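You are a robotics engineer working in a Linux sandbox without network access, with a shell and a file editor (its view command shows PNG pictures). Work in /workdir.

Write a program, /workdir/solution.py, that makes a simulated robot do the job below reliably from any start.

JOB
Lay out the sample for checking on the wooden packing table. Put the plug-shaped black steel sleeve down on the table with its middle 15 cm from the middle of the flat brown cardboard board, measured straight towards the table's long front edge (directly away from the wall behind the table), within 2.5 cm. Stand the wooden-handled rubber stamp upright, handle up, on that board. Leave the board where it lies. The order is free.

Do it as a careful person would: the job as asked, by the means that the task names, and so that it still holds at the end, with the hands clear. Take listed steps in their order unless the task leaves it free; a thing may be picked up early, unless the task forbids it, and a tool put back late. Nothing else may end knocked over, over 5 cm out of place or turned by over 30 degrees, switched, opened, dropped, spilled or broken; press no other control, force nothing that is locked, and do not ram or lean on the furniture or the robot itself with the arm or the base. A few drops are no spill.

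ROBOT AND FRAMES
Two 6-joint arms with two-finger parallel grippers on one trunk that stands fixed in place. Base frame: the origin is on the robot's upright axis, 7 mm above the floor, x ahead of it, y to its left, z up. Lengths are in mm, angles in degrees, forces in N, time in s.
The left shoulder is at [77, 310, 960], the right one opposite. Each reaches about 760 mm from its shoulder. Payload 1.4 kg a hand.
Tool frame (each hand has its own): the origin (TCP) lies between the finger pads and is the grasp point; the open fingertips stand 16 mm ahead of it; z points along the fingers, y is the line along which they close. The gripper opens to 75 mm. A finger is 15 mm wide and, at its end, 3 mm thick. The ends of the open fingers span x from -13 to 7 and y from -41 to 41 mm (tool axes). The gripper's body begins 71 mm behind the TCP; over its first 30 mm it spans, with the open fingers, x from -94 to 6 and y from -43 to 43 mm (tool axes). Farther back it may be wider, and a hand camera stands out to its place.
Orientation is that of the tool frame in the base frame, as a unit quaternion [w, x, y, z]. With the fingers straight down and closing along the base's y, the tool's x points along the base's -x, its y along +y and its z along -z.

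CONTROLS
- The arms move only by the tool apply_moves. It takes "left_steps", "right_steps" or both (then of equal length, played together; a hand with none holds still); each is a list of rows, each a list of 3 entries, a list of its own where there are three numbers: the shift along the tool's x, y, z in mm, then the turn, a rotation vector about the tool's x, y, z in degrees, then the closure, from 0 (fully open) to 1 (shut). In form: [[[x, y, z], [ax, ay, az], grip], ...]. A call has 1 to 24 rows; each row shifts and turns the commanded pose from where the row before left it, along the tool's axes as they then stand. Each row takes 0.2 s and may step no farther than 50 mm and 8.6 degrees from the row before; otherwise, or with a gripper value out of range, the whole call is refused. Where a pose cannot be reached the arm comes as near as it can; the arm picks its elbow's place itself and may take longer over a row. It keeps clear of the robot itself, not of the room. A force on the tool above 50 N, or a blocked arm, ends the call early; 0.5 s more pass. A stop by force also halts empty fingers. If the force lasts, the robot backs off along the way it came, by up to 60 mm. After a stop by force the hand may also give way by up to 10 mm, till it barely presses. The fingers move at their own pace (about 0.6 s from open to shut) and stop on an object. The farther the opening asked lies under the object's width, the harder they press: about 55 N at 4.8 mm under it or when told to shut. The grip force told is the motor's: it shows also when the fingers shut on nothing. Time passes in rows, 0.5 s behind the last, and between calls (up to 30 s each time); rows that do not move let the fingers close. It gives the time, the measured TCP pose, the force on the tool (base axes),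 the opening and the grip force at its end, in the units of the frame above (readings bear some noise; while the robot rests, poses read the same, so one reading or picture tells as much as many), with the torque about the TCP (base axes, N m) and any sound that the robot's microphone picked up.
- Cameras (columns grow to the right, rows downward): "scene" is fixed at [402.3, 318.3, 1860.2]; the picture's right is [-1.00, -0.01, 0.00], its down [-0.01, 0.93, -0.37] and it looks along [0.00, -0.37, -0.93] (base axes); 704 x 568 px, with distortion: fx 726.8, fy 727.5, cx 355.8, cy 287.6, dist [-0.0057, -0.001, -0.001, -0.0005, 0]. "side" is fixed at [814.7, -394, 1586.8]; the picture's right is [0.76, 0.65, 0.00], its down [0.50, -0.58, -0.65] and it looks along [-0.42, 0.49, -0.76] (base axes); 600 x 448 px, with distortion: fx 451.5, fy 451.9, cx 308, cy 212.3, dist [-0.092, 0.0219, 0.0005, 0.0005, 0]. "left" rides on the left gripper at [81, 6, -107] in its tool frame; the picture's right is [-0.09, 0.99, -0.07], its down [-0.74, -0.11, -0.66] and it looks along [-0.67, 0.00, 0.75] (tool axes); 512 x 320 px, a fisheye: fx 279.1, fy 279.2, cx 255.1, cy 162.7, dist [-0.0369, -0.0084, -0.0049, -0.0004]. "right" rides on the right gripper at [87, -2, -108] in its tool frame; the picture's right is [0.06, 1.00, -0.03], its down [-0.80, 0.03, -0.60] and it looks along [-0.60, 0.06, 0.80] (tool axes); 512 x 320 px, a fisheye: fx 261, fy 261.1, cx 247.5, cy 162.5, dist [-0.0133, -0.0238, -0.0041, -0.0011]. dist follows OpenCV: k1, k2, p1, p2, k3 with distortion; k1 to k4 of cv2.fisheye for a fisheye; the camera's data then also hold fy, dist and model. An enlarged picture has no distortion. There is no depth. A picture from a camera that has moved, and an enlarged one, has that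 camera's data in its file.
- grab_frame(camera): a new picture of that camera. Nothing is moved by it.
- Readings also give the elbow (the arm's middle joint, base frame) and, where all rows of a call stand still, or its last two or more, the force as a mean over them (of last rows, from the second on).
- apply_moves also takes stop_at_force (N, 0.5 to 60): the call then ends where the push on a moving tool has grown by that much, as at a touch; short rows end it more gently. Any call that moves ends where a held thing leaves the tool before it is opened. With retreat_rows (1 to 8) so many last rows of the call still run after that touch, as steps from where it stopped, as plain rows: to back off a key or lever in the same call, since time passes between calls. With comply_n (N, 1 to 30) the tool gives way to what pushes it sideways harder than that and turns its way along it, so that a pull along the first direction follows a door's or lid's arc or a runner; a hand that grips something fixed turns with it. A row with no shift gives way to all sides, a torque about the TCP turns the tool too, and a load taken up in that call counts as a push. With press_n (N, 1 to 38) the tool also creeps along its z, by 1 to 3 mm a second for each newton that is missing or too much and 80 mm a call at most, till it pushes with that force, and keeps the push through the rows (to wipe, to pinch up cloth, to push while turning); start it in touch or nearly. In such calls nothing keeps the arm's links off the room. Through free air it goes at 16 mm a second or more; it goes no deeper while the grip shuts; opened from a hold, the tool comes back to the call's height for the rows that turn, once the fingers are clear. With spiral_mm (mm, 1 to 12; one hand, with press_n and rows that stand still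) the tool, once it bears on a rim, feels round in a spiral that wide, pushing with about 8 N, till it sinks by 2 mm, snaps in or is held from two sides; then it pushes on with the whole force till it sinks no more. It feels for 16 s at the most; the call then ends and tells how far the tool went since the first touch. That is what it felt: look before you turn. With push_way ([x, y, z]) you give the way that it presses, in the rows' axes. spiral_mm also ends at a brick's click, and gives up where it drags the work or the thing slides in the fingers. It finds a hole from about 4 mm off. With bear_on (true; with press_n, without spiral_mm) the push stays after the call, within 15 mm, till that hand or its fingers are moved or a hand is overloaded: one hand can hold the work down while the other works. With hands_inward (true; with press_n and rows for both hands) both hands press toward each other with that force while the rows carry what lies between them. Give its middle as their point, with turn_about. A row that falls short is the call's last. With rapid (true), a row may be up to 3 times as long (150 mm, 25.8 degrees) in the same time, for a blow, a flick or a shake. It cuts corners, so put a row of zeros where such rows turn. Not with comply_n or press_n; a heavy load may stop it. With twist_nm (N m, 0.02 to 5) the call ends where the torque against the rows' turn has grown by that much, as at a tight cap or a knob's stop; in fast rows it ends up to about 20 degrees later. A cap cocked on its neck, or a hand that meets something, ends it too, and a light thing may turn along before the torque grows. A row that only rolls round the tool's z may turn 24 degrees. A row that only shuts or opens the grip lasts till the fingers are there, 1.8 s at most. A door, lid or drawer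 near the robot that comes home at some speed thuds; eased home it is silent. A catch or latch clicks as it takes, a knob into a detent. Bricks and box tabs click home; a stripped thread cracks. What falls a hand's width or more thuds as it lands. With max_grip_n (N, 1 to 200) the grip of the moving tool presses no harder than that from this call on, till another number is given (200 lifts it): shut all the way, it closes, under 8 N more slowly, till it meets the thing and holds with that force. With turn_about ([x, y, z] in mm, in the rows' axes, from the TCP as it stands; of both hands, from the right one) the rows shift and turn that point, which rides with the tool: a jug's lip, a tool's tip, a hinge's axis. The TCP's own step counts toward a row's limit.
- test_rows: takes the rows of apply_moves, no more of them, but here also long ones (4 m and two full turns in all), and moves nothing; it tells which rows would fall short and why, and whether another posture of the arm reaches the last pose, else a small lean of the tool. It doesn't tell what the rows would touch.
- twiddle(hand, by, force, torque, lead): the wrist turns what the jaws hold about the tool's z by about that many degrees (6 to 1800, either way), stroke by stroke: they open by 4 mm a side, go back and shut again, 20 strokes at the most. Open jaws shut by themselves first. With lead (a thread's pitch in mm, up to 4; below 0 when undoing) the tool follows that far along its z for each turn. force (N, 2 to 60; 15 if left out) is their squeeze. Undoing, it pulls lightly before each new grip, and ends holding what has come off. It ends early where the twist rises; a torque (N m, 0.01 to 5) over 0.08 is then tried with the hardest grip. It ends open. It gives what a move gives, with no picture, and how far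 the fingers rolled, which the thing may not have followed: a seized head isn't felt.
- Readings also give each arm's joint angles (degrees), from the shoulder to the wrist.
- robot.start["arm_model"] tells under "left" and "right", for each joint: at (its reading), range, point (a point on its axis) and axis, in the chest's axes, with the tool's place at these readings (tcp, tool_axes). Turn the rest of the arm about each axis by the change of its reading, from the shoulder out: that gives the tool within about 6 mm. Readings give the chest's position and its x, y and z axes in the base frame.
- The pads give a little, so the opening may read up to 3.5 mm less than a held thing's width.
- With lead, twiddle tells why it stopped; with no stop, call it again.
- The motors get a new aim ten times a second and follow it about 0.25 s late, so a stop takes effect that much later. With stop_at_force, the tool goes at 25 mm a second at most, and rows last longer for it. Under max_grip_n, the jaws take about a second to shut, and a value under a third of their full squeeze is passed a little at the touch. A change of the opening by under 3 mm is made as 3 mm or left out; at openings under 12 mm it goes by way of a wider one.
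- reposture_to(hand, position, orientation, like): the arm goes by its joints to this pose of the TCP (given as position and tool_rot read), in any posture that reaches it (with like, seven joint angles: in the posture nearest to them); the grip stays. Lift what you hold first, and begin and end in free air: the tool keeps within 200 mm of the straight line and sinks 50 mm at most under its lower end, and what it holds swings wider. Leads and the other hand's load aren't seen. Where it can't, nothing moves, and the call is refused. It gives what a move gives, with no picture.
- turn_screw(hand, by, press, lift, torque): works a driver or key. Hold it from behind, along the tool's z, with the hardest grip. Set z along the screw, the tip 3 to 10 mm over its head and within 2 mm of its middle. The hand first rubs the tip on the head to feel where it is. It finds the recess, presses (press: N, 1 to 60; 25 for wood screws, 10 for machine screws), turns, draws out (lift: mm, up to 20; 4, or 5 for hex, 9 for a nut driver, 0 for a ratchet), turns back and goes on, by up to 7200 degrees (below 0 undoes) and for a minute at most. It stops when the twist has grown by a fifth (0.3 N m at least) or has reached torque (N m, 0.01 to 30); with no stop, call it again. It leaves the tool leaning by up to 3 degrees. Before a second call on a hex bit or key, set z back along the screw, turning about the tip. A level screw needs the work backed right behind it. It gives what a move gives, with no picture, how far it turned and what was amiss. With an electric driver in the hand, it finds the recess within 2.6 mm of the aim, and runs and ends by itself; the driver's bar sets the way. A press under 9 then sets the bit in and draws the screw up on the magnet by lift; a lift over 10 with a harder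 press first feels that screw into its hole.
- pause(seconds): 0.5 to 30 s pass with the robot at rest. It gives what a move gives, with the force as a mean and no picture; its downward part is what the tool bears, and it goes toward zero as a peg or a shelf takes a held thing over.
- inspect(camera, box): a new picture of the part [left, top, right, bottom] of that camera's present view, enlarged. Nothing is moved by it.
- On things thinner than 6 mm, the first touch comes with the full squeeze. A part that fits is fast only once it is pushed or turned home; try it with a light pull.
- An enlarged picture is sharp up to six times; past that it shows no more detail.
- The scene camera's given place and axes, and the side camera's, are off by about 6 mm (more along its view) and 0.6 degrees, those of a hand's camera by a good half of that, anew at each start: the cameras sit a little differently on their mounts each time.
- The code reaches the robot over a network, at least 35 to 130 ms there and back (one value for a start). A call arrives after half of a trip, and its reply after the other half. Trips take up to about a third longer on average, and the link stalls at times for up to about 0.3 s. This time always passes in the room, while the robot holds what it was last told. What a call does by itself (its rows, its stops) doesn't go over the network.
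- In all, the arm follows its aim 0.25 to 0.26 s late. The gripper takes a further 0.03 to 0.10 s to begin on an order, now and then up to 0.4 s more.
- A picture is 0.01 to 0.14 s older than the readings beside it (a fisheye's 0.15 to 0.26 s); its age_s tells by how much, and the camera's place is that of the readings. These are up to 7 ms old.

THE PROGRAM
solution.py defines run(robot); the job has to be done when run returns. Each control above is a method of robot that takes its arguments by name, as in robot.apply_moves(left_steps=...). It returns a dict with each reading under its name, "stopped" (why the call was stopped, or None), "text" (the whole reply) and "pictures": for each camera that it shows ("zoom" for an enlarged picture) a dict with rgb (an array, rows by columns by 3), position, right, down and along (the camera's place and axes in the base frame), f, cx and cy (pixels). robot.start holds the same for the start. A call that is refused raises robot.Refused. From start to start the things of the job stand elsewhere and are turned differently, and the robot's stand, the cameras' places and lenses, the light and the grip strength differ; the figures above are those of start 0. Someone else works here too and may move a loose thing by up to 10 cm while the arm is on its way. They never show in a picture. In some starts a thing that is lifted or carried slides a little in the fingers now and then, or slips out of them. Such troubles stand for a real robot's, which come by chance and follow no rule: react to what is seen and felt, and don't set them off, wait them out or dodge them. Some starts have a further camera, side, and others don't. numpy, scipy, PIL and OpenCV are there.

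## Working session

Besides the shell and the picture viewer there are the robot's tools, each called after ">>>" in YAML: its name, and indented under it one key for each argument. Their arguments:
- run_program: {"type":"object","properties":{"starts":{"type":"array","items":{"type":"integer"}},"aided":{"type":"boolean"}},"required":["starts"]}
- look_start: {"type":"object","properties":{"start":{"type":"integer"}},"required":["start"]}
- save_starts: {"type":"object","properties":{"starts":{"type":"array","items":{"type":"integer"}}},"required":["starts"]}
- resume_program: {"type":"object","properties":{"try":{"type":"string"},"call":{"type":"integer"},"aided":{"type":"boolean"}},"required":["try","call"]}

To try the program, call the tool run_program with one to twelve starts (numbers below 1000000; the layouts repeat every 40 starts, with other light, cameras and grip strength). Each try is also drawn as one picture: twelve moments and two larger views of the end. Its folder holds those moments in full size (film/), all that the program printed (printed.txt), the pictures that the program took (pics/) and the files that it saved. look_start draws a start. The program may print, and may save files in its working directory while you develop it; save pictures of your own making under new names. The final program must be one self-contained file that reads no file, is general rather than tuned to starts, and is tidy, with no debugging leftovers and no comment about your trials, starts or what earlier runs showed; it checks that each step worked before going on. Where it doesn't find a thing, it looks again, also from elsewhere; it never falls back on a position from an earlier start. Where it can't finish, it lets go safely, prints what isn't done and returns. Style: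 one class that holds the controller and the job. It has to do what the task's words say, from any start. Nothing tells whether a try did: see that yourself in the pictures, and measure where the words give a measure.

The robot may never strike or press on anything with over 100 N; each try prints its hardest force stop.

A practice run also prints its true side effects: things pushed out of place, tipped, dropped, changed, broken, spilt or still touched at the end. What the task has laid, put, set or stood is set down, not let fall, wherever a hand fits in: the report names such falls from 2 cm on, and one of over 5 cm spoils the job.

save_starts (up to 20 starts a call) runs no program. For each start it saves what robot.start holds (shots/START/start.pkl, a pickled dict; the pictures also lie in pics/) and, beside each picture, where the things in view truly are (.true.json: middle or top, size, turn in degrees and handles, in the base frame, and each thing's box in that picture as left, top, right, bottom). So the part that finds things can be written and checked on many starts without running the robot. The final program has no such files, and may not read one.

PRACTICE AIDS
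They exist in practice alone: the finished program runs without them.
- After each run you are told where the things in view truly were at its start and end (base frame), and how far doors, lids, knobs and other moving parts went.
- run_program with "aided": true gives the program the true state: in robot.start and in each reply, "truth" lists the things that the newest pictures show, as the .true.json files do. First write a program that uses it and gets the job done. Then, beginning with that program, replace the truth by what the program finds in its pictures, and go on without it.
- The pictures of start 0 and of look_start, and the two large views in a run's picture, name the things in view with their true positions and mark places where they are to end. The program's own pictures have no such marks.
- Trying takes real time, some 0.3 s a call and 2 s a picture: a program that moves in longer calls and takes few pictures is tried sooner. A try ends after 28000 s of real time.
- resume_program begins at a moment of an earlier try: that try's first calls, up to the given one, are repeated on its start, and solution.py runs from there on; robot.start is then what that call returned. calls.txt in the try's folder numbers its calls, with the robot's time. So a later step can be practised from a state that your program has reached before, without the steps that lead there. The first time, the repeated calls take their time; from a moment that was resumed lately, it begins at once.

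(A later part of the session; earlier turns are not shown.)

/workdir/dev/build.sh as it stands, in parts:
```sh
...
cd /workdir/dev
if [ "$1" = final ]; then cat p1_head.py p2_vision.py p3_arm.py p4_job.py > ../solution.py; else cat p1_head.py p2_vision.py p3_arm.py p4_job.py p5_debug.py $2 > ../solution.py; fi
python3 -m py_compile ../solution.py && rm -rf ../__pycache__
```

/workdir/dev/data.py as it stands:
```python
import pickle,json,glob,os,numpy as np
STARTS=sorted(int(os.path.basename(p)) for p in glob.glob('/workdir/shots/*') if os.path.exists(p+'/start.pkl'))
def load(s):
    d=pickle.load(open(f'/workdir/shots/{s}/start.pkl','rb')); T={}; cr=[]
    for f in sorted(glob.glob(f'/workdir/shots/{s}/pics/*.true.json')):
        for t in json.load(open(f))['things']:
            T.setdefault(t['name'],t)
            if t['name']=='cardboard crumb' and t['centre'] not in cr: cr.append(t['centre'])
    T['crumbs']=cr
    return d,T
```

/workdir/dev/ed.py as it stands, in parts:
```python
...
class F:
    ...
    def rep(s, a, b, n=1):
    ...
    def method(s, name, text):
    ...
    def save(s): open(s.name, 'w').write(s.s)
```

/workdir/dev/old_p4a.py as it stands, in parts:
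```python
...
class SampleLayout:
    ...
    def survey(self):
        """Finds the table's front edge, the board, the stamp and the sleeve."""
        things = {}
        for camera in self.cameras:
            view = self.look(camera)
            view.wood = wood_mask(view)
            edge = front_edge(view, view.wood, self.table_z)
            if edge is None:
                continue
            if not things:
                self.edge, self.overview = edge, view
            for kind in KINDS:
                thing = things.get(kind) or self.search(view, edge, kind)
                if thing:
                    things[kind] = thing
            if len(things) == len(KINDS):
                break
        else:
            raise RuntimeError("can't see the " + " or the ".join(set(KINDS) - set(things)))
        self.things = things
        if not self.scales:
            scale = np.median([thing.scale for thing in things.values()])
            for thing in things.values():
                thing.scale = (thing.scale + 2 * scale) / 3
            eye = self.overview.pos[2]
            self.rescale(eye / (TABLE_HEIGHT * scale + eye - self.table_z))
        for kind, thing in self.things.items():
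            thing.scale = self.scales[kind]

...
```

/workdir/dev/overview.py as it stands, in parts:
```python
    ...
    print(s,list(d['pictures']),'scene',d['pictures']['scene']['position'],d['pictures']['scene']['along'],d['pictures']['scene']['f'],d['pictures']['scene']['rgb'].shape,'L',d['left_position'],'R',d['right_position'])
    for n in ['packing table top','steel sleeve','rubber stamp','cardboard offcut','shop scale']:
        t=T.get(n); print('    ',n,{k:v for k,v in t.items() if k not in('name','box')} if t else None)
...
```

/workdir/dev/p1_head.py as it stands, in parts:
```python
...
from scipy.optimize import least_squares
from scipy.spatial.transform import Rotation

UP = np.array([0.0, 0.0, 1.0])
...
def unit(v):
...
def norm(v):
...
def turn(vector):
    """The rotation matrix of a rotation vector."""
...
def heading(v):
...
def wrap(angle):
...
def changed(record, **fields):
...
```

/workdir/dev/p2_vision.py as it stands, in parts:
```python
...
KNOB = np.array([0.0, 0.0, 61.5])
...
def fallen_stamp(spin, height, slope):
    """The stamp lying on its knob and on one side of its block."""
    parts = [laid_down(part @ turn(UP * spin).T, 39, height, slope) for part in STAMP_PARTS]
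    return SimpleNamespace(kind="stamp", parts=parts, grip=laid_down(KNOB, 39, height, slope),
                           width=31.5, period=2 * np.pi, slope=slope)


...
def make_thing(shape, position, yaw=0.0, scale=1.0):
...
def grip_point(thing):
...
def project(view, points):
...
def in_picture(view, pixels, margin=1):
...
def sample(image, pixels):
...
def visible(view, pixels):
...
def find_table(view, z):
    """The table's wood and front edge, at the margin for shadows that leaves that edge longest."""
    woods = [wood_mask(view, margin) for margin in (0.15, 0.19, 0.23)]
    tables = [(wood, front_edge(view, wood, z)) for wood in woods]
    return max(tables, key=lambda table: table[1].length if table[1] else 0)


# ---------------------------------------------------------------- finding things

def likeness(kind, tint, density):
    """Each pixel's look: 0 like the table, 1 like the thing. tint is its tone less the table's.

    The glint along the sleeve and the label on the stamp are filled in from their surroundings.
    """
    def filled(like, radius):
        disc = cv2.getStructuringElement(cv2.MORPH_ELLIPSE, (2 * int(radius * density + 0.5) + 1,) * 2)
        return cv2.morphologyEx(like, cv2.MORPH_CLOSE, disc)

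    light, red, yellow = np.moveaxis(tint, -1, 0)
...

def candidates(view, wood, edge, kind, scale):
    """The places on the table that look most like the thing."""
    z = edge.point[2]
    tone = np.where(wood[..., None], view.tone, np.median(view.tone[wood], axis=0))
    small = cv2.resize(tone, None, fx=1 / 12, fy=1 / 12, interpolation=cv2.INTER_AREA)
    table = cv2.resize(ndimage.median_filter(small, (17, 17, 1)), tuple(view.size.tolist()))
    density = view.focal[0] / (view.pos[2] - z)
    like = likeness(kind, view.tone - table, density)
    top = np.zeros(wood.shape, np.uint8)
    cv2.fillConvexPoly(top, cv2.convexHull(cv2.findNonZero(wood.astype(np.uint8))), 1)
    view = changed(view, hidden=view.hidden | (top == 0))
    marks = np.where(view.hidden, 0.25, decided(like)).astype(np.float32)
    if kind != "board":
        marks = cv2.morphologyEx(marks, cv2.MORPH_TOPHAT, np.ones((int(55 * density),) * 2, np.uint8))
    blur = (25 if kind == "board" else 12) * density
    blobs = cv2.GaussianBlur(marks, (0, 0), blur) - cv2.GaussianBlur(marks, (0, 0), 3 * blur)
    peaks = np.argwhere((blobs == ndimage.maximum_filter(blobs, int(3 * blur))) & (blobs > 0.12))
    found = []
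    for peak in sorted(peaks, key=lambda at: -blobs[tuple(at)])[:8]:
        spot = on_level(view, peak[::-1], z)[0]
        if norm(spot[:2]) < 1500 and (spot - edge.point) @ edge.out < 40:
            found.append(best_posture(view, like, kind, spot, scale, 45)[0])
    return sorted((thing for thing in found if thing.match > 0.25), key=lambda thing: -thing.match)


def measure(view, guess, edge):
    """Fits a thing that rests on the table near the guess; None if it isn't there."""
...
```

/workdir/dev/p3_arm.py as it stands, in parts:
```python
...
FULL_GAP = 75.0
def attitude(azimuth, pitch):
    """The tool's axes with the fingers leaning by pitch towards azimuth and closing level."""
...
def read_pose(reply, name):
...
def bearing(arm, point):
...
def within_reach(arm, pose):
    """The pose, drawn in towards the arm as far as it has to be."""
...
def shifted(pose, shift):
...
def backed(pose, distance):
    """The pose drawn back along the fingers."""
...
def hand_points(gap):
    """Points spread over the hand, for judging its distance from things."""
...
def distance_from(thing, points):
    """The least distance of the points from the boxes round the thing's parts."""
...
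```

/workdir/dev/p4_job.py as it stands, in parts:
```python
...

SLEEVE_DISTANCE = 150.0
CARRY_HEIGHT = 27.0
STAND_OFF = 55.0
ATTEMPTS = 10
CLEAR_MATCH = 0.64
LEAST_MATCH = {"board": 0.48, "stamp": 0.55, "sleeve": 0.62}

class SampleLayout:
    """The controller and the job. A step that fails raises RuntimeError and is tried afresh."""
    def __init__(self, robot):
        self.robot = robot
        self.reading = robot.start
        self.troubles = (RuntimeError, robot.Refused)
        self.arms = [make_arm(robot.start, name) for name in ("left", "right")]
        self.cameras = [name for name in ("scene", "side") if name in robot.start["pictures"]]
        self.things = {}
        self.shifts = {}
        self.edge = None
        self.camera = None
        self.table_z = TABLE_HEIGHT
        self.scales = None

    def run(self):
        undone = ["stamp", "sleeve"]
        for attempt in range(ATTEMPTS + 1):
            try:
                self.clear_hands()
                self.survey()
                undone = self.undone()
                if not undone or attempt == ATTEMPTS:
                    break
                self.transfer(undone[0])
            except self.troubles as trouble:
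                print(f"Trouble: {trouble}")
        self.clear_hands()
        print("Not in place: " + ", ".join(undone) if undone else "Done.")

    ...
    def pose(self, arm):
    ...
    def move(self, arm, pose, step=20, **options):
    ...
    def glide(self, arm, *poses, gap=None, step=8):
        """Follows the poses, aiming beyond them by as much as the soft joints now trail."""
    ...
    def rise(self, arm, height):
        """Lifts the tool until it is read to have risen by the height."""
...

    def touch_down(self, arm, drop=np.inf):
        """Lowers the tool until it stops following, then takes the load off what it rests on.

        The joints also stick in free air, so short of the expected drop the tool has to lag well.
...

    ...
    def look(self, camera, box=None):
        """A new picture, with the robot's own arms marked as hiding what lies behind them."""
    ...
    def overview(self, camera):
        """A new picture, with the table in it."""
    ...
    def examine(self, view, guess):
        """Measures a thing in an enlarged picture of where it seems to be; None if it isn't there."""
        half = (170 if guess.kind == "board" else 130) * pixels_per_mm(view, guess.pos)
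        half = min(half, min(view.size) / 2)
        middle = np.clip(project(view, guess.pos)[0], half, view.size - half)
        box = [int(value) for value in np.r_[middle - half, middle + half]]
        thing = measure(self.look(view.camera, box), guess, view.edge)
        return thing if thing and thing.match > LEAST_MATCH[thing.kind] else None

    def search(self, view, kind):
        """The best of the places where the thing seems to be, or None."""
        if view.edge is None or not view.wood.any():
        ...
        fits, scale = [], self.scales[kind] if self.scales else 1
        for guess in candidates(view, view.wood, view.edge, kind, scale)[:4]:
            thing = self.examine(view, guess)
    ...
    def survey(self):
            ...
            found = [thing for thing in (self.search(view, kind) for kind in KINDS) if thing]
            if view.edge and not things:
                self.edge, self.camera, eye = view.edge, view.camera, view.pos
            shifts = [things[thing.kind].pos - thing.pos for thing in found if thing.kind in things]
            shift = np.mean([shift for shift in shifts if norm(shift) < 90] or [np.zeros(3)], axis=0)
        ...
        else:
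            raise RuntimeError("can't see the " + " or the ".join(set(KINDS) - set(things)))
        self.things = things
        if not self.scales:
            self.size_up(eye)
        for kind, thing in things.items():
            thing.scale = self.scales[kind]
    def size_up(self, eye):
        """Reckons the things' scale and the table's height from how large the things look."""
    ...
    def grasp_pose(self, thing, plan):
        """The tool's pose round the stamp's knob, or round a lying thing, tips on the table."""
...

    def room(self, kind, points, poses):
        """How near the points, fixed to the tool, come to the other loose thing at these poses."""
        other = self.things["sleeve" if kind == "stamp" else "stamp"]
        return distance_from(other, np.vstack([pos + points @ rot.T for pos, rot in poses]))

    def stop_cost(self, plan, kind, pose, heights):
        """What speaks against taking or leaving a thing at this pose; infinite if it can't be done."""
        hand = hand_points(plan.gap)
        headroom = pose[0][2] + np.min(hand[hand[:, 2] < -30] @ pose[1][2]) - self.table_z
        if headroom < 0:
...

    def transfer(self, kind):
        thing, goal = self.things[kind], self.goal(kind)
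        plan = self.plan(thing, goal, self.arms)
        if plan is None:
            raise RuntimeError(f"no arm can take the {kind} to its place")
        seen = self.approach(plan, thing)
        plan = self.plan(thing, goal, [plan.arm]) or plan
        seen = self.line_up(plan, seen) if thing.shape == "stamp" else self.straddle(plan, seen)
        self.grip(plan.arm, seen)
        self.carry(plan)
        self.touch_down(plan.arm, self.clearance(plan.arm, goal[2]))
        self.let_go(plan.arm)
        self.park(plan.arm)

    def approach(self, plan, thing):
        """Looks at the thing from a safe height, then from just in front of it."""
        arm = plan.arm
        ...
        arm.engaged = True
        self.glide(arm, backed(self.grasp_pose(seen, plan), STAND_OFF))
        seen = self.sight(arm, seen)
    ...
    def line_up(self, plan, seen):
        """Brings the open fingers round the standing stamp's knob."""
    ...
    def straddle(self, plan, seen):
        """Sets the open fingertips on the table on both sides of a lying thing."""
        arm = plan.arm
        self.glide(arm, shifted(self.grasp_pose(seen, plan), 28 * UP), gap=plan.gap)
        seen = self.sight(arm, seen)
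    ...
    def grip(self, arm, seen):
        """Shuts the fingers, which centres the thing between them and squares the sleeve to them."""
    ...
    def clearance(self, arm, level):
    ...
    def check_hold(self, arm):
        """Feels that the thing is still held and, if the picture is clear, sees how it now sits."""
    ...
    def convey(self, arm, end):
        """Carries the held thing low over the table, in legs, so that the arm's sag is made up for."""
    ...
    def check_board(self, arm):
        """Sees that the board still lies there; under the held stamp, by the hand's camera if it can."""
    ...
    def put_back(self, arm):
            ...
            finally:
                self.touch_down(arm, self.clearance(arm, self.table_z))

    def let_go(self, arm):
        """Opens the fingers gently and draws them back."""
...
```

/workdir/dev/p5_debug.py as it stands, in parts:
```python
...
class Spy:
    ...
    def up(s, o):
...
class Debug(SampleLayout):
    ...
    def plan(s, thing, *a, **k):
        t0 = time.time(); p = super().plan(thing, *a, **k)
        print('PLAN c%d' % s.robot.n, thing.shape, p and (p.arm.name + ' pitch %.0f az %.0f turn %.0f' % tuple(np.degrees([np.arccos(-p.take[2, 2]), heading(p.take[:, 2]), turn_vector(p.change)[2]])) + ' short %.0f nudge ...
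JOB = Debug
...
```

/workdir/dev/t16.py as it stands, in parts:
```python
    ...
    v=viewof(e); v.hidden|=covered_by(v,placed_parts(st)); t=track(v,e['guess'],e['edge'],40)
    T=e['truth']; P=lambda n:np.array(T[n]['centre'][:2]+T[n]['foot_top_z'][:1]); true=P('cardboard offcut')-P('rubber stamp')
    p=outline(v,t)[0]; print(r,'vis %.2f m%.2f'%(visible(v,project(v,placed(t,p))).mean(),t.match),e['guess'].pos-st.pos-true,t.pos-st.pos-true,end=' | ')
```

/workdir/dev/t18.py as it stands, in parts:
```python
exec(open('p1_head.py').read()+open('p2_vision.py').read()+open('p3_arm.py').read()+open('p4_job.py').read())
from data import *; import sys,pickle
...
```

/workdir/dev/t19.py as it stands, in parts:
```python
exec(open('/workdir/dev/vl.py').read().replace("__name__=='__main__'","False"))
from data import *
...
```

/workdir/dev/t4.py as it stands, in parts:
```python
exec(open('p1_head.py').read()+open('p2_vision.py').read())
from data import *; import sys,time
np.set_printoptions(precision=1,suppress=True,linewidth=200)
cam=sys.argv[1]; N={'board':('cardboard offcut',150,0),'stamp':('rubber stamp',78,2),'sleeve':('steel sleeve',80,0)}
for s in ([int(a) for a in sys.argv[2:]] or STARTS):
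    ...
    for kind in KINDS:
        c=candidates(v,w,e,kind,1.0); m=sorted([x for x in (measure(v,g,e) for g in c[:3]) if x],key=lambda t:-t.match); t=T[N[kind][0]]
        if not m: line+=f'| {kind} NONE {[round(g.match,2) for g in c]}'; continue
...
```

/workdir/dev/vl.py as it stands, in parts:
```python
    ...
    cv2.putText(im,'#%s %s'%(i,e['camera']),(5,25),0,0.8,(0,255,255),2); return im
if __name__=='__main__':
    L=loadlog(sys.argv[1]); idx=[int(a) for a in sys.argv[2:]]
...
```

```bash
cd /workdir/dev && cat > t21.py <<'EOF'
exec(open('/workdir/dev/vl.py').read().replace("__name__=='__main__'","False"))
from data import *
d,T=load(2); print(T['shop scale'], sorted({k for s in STARTS for k in load(s)[1]}))
def dist(q,P,h):
    L=(P-np.r_[q['centre'][:2],q['foot_top_z'][0]])@turn(UP*np.radians(q['yaw'])); s=np.array(q['size'][:2])/2
    return norm(np.maximum(np.c_[abs(L[:,:2])-s,L[:,2]-h],0)).min()
out=''
for s in [s for s in STARTS if s<40]:
    d,T=load(s)
    for k in (40,80,120):
        if 'shop scale' not in T and s+k in STARTS: T=load(s+k)[1]
    if 'shop scale' not in T: continue
    q=T['shop scale']; P=np.array([252,310,1085])+hand_points(75)@attitude(0,np.radians(30)).T
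    out+='%d: sl%.0f bd%.0f park%.0f | '%(s,dist(q,np.array([T['steel sleeve']['centre']]),400),dist(q,np.array([T['cardboard offcut']['centre']]),400),dist(q,P,110))
print(out); out=''
for dd in sorted(glob.glob('/workdir/runs/0[01][0-39]_start*/log.pkl'))[-24:]:
    m=999
    for e in pickle.load(open(dd,'rb')):
        q=e['truth'].get('shop scale')
        if q:
            for n in('left','right'): pos,rot=read_pose(e['reading'],n); m=min(m,dist(q,pos+hand_points(75)@rot.T,110))
    out+='%s:%.0f '%(dd.split('start')[1].split('/')[0],m)
print(out)
EOF
python3 t21.py
```

```text
{'name': 'shop scale', 'centre': [690.0, 381.0, 1082.0], 'size': [313.0, 352.0, 411.0], 'yaw': -42.0, 'tilt': 0, 'foot_top_z': [877.0, 1288.0], 'box': [184, 193, 497, 446]} ['batch card', 'cardboard crumb', 'cardboard offcut', 'crumbs', 'ink pad', 'packing table top', 'rubber stamp', 'shop scale', 'shop scale tare button', 'steel sleeve']
0: sl236 bd246 park230 | 1: sl92 bd322 park208 | 2: sl97 bd252 park210 | 3: sl242 bd418 park190 | 4: sl302 bd218 park216 | 5: sl234 bd339 park231 | 6: sl255 bd333 park256 | 8: sl157 bd309 park199 | 10: sl337 bd262 park250 | 12: sl439 bd354 park377 | 14: sl136 bd366 park177 | 16: sl207 bd423 park186 | 19: sl213 bd310 park264 | 25: sl204 bd356 park239 | 
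2:24 1:13 4:175 9:999 10:176 12:266 14:58 15:999 8:69 9:61 23:999 24:999 25:128 26:999 27:176 9:64 43:162 45:157 46:164 47:89 51:137 53:84 56:120 57:99 
```

```bash
cd /workdir/dev && python3 - <<'EOF'
from ed import F
f = F('p1_head.py')
f.rep("from scipy.spatial.transform", "from scipy.spatial import KDTree\nfrom scipy.spatial.transform")
f.save()
f = F('p2_vision.py')
f.rep("period=2 * np.pi, slope=slope)", "period=2 * np.pi)")
f.rep('''if table[1] else 0)

''', '''if table[1] else 0)


def find_obstacles(view):
    """The spots behind the table's edge where something bulky stands, as a tree of x, y."""
    grid = np.moveaxis(np.mgrid[-1200:1201:15, -1200:1201:15, 0:1], 0, -1)[:, :, 0]
    spots = grid.reshape(-1, 3) + UP * view.edge.point[2]
    foot, top = project(view, spots), project(view, spots + 60 * UP)
    covered = (sample(view.wood, foot) + sample(view.wood, top))[:, 0] < 0.5
    covered = (covered | ~in_picture(view, foot)) & ((spots - view.edge.point) @ view.edge.out < -15)
    bulky = ndimage.binary_opening(covered.reshape(grid.shape[:2]), np.ones((8, 8))).ravel()
    return KDTree(spots[bulky & visible(view, foot), :2])

''')
f.rep("def candidates(view, wood, edge, kind, scale):", "def candidates(view, kind, scale):")
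f.rep("    z = edge.point[2]\n    tone = np.where", "    wood, edge = view.wood, view.edge\n    z = edge.point[2]\n    tone = np.where")
f.save()

f = F('p4_job.py')
f.rep("candidates(view, view.wood, view.edge, kind, scale)", "candidates(view, kind, scale)")
f.rep("        self.camera = None\n", "        self.obstacles = None\n        self.camera = None\n        self.lenience = 0.0\n")
f.method('touch_down', '''
    def touch_down(self, arm, level=-np.inf):
        """Lowers the tool until it stops following, then takes the load off what it rests on.

        The joints also stick in free air, so above the expected level it has to stop for longer.
        """
        start = self.pose(arm)[0]
        heights, back = [start[2]], np.zeros(2)
        while len(heights) < 40:
            self.move(arm, shifted(arm.aim, np.r_[back, -4]))
            pos = self.pose(arm)[0]
            stalls = np.sum(np.subtract(heights, pos[2]) < 2.5)
            heights.append(pos[2])
            back = np.clip((start - pos)[:2] / 2, -2, 2)
            lag, sunk = pos[2] - arm.aim[0][2], start[2] - pos[2] > 9
            if (stalls >= 3 and lag > (13 if sunk else 22)
                    or stalls >= 2 and sunk and pos[2] < level + 5 * (stalls - 1)):
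                self.move(arm, shifted(arm.aim, UP * max(lag - 3, 5)), 8)
                return
        raise RuntimeError("the hand doesn't meet the table")
''')
f.rep('''        thing = measure(self.look(view.camera, box), guess, view.edge)
        return thing if thing and thing.match > LEAST_MATCH[thing.kind] else None
''', '''        thing = measure(self.look(view.camera, box), guess, view.edge)
        if thing and self.things and norm(thing.pos - self.things[thing.kind].pos) < 35:
            thing.match += 0.08
        return thing if thing and thing.match > LEAST_MATCH[thing.kind] - self.lenience else None
''')
f.rep('''"""Measures a thing in an enlarged picture of where it seems to be; None if it isn't there."""''',
'''"""Measures a thing in an enlarged picture of where it seems to be; None if it isn't there.

        A match counts for more where the thing was last seen or left.
        """''')
f.rep('''            if view.edge and not things:
                self.edge, self.camera, eye = view.edge, view.camera, view.pos
''', '''            if not things:
                first, self.edge = view, view.edge
''')
f.rep('''            raise RuntimeError("can't see the "''', '''            self.lenience = min(self.lenience + 0.04, 0.12)
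            raise RuntimeError("can't see the "''')
f.rep('''        self.things = things
        if not self.scales:
            self.size_up(eye)
''', '''        self.things, self.camera = things, first.camera
        if not self.scales:
            self.size_up(first.pos)
        self.obstacles = find_obstacles(first)
''')
f.method('room', '''
    def room(self, kind, points, poses):
        """How near points fixed to the tool come, at these poses, to obstacles and the other thing."""
        points = np.vstack([pos + points @ rot.T for pos, rot in poses])
        low = points[points[:, 2] < self.table_z + OBSTACLE_HEIGHT, :2]
        other = self.things["sleeve" if kind == "stamp" else "stamp"]
        return np.min(self.obstacles.query(low, distance_upper_bound=200)[0] - 10,
                      initial=distance_from(other, points))
''')
f.rep("STAND_OFF = 55.0\n", "STAND_OFF = 55.0\nOBSTACLE_HEIGHT = 130.0\n")
f.method('takes', '''
    def takes(self, arm, thing, final):
        """The ways to take hold of the thing. A steep lean reaches far but costs accuracy.

        A fallen stamp that is to end upright is taken with a backward lean, and tipped up by flip.
        """
        here, lie = bearing(arm, thing.pos), heading(thing.rot[:, 0])
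        plan = SimpleNamespace(arm=arm, gap=FULL_GAP, flip=np.zeros(3), short=np.zeros(3))
        if thing.shape == "stamp":
            return [changed(plan, take=attitude(here + swerve, np.radians(pitch)),
                            cost=pitch + 8 * abs(swerve))
                    for pitch in range(30, 69, 2) for swerve in np.radians([0, -25, 25])]
        if thing.kind == "stamp" and final:
            return [changed(plan, gap=62, lie=lie, take=attitude(lie, np.radians(pitch)), cost=0,
                            flip=-np.radians(min(90, 68 - pitch)) * thing.rot[:, 1])
                    for pitch in (-28, -22, -16)]
        lie = here + wrap(2 * (lie - here)) / 2
        return [changed(plan, gap=54, lie=lie, take=attitude(lie + skew, np.radians(pitch)),
                        short=turn(UP * lie) @ [-short, 0, 0], cost=pitch + short + 70 * abs(skew))
                for pitch in range(15, 52, 3) for short in (0, 18)
                for skew in np.radians([0, -12, 12, -24, 24])]
''')
f.method('puts', '''
    def puts(self, plan, thing, goal, swerves):
        """The ways to leave the thing at the goal: its turn on the way, and its grip point's target.

        The stamp may go a little along the board, where that spares the arm a long reach.
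        """
        along = self.things["board"].rot[:, 0]
        along = along * np.sign((plan.arm.points[0] - goal) @ along)
        straight_on = wrap(bearing(plan.arm, goal) + np.pi / 2 - heading(plan.take[:, 1]))
        options = []
        for swerve in swerves or [0, -0.44, 0.44, -straight_on]:
            change = turn(UP * (straight_on + swerve)) @ turn(plan.flip)
            rest = KNOB * thing.scale if plan.flip.any() else change @ (grip_point(thing) - thing.pos)
            option = changed(plan, change=change, target=goal + rest,
                             cost=plan.cost + 8 * abs(swerve) + 9 * abs(straight_on + swerve))
            options.append(option)
            if thing.shape == "stamp":
                option.cost += 20 * norm(np.cross(change @ thing.rot[:, 0], along))
                options.append(changed(option, target=option.target + 22 * along, cost=option.cost + 12))
        return options
''')
f.method('plan', '''
    def plan(self, thing, goal, arms, swerves=None):
        """The best way to take the thing to the goal with one of the arms, or None.

        With swerves the goal is only a stop on the way, where the hand is turned by one of them.
        """
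        best = SimpleNamespace(cost=np.inf)
        for plan in sorted((plan for arm in arms for plan in self.takes(arm, thing, not swerves)),
                           key=lambda plan: plan.cost):
            if plan.cost > best.cost:
                break
            pos, rot = self.grasp_pose(thing, plan)
            plan.cost += self.stop_cost(plan, thing.kind, (pos, rot), [10])
            for option in self.puts(plan, thing, goal, swerves):
                if option.cost < best.cost:
                    put = option.target + option.change @ (pos - grip_point(thing)), option.change @ rot
                    option.cost += self.stop_cost(option, thing.kind, put, [25, -25])
                    best = min(best, option, key=lambda plan: plan.cost)
        return changed(best, goal=goal, swerves=swerves) if best.cost < np.inf else None

    def relay(self, thing, goal):
        """A way to a bare spot near the table's edge from where the thing can go on, or None."""
        along = np.cross(self.edge.out, UP)
        nearest = self.edge.point - 85 * self.edge.out + along * ((thing.pos - self.edge.point) @ along)
        for spot in (nearest + d * along for d in sorted(range(-480, 481, 60), key=abs)):
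            clear = min(self.room(thing.kind, np.zeros((1, 3)), [(spot, np.eye(3))]),
                        distance_from(self.things["board"], spot[None]))
            if clear < 70 or min(norm(spot - arm.points[0]) for arm in self.arms) > 560:
                continue
            for swerve in np.radians([0, -80, 80]):
                plan = self.plan(thing, spot, self.arms, [swerve])
                if plan and self.plan(changed(thing, pos=spot, rot=plan.change @ thing.rot), goal, self.arms):
                    return plan
        return None
''')
f.method('transfer', '''
    def transfer(self, kind):
        thing, goal = self.things[kind], self.goal(kind)
        plan = self.plan(thing, goal, self.arms) or self.relay(thing, goal)
        if plan is None:
            raise RuntimeError(f"no arm can take the {kind} to its place")
        seen = self.approach(plan, thing)
        plan = self.plan(thing, plan.goal, [plan.arm], plan.swerves) or plan
        seen = self.line_up(plan, seen) if thing.shape == "stamp" else self.straddle(plan, seen)
        self.grip(plan.arm, seen)
        self.lift(plan)
        self.carry(plan)
        self.touch_down(plan.arm, self.above(plan)[0][2] - CARRY_HEIGHT)
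        thing.pos = plan.goal
        self.let_go(plan.arm)
''')
f.method('clearance', '')
f.rep("self.touch_down(arm, self.clearance(arm, self.table_z))", "self.touch_down(arm, arm.source[0][2] - CARRY_HEIGHT)")
f.rep("self.glide(arm, backed(self.grasp_pose(seen, plan), STAND_OFF))", "self.glide(arm, backed(self.grasp_pose(seen, plan), STAND_OFF), gap=plan.gap)")
f.rep("28 * UP), gap=plan.gap)", "30 * UP))")
f.method('carry', '''
    def lift(self, plan):
        """Lifts the gripped thing a little; a fallen stamp goes higher and is tipped half-way up."""
        arm = plan.arm
        plan.put = plan.change @ arm.aim[1]
        self.rise(arm, CARRY_HEIGHT)
        self.check_hold(arm)
        if plan.flip.any():
            self.move(arm, (arm.aim[0] + 46 * UP, turn(plan.flip / 2) @ arm.aim[1]), 12)

    def above(self, plan):
        """The tool's pose with the held thing just above its target."""
        spot = plan.target + plan.arm.offset + UP * CARRY_HEIGHT - CREEP * unit(plan.put[:, 2] * [1, 1, 0])
        return within_reach(plan.arm, (spot - plan.put @ grip_point(plan.arm.holding), plan.put))

    def carry(self, plan):
        """Takes the held thing to just above its target, looking there whether that still holds."""
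        arm = plan.arm
        self.convey(arm, self.above(plan))
        for _ in range(3):
            self.check_hold(arm)
            self.check_board(arm)
            miss = (self.above(plan)[0] - self.pose(arm)[0]) * [1, 1, 0]
            if norm(miss) < 6:
                break
            self.move(arm, shifted(arm.aim, miss), 8)
''')
f.rep('''SLEEVE_DISTANCE = 150.0
CARRY_HEIGHT = 27.0
STAND_OFF = 55.0
OBSTACLE_HEIGHT = 130.0
''', '''SLEEVE_DISTANCE = 150.0
CARRY_HEIGHT = 27.0  # low, so that a thing that slips has not far to fall
STAND_OFF = 55.0
CREEP = 3.0  # how far the soft wrist lets a thing slide ahead as it is set down
OBSTACLE_HEIGHT = 130.0
''')
f.save()
f = F('p5_debug.py'); f.rep("norm(p.nudge)", "norm((p.target - p.goal)[:2])"); f.save()
EOF
sed -i 's/c=candidates(v,w,e,kind,1.0)/v.wood,v.edge=w,e; c=candidates(v,kind,1.0)/' t4.py
cat > t6.py <<'EOF'
# offline planner test: t6.py mode seed   (mode: plain | moved | fallen)
exec(open('p1_head.py').read()+open('p2_vision.py').read()+open('p3_arm.py').read()+open('p4_job.py').read())
from data import *; import sys,time
class R:
    Refused=KeyError
    def __init__(s,d): s.start=d
    def grab_frame(s,camera): return s.start
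mode=sys.argv[1]; rnd=np.random.default_rng(int(sys.argv[2])); N={'board':'cardboard offcut','stamp':'rubber stamp','sleeve':'steel sleeve'}; out=[]
for s in [s for s in STARTS if s<40]:
    d,T=load(s); j=SampleLayout(R(d)); j.table_z=z=T['packing table top']['top'][2]; v=j.overview('scene'); j.edge=v.edge; j.obstacles=find_obstacles(v)
    j.things={k:make_thing(k,T[n]['centre'][:2]+[z],np.radians(T[n]['yaw']),z/885) for k,n in N.items()}
    if mode=='moved':
        for t in j.things.values():
            while True:
                p=t.pos+turn(UP*rnd.uniform(0,7))@[rnd.uniform(50,100),0,0]*(t.kind!='board')
                if (p-j.edge.point)@j.edge.out<-45 and all(distance_from(o,p[None])>45 for o in j.things.values() if o is not t) or t.kind=='board': break
            t.pos=p; t.rot=turn(UP*rnd.uniform(-.5,.5)*(t.kind!='board'))@t.rot
    if mode=='fallen':
        a=rnd.uniform(0,.9); j.things['stamp']=make_thing('stamp on its side',(1-a)*j.things['stamp'].pos+a*j.things['board'].pos,rnd.uniform(0,7),z/885)
    line='%d:'%s; t0=time.time()
    for k in ('stamp','sleeve')[:1 if mode=='fallen' else 2]:
        t=j.things[k]; g=j.goal(k); p=j.plan(t,g,j.arms) or j.relay(t,g)
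        line+=' NONE' if not p else ' %s%s%.0f/%.0f'%('R' if p.swerves else '',p.arm.name[0],np.degrees(np.arccos(-p.take[2,2])),p.cost)
        if k=='stamp': t.pos=g
        elif mode=='plain': line+=' o%.0f'%min(999,j.obstacles.query(t.pos[:2])[0])
    out.append(line+' %.0fs'%(time.time()-t0))
print(' | '.join(out))
EOF
python3 t6.py plain 0 > /tmp/a.txt & python3 t6.py moved 1; wait; cat /tmp/a.txt;  timeout 400 python3 t6.py fallen 2
```

```text
0: r58/95 r33/37 2s | 1: r54/68 l27/32 2s | 2: r42/49 l39/104 1s | 3: r52/68 r39/53 1s | 4: r60/126 l30/37 2s | 5: l56/114 l27/31 2s | 6: r54/60 l15/65 1s | 7: r46/65 l27/38 1s | 8: r32/47 r33/34 0s | 9: r52/65 NONE 10s | 10: l54/95 l24/28 2s | 11: r38/53 l39/78 1s | 12: l58/113 l27/30 0s | 13: l54/75 l21/28 1s | 14: r46/49 l39/103 2s | 15: l60/138 l30/36 3s | 16: r52/66 l36/53 1s | 17: r50/69 l27/35 1s | 18: r56/109 l30/37 2s | 19: r40/49 l27/74 1s | 20: l56/96 l27/33 2s | 21: l46/51 l18/25 1s | 23: r64/118 r30/72 2s | 24: r64/123 l42/98 3s | 25: r60/123 l45/106 3s | 26: l56/70 l24/27 2s | 27: r54/77 r27/34 1s
0: r58/93 r33/36 o241 2s | 1: r54/73 l36/52 o284 2s | 2: r42/52 l36/50 o146 1s | 3: r52/68 r27/29 o281 1s | 4: r60/121 l30/36 o440 2s | 5: l56/87 l24/29 o258 2s | 6: l40/45 l15/63 o71 1s | 7: r46/65 l27/34 o253 1s | 8: r32/40 l24/34 o149 0s | 9: r52/64 r48/129 o123 2s | 10: l54/85 l21/25 o503 2s | 11: r38/51 l39/64 o243 1s | 12: l56/95 l30/32 o648 1s | 13: l54/72 l21/24 o209 1s | 14: r46/53 r36/79 o151 2s | 15: l60/115 l30/32 o392 3s | 16: r52/57 l30/35 o301 1s | 17: r50/63 l36/42 o229 1s | 18: r56/109 l30/37 o307 2s | 19: r40/51 l27/34 o144 1s | 20: l56/101 l27/31 o371 2s | 21: l46/51 l15/20 o999 1s | 23: r64/113 r30/71 o57 2s | 24: r64/127 l39/76 o288 4s | 25: r60/126 r39/78 o211 3s | 26: l56/75 l21/24 o306 2s | 27: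 r54/74 r21/24 o506 1s
0: r28/37 0s | 1: Rr36/74 12s | 2: Rr36/89 2s | 3: Rr15/40 0s | 4: r28/53 0s | 5: Rr39/78 1s | 6: r28/37 0s | 7: r28/38 0s | 8: r28/46 0s | 9: Rr27/99 1s | 10: l28/39 0s | 11: Rr36/79 1s | 12: Rl39/88 6s | 13: Rr36/102 2s | 14: Rr15/44 0s | 15: Rl27/64 3s | 16: Rl45/146 6s | 17: Rr21/38 0s | 18: Rr21/53 0s | 19: Rr18/38 0s | 20: Rr48/194 3s | 21: Rr27/29 0s | 23: Rr33/61 0s | 24: Rr36/65 7s | 25: Rr15/41 0s | 26: Rl30/68 1s | 27: Rr39/74 1s
```

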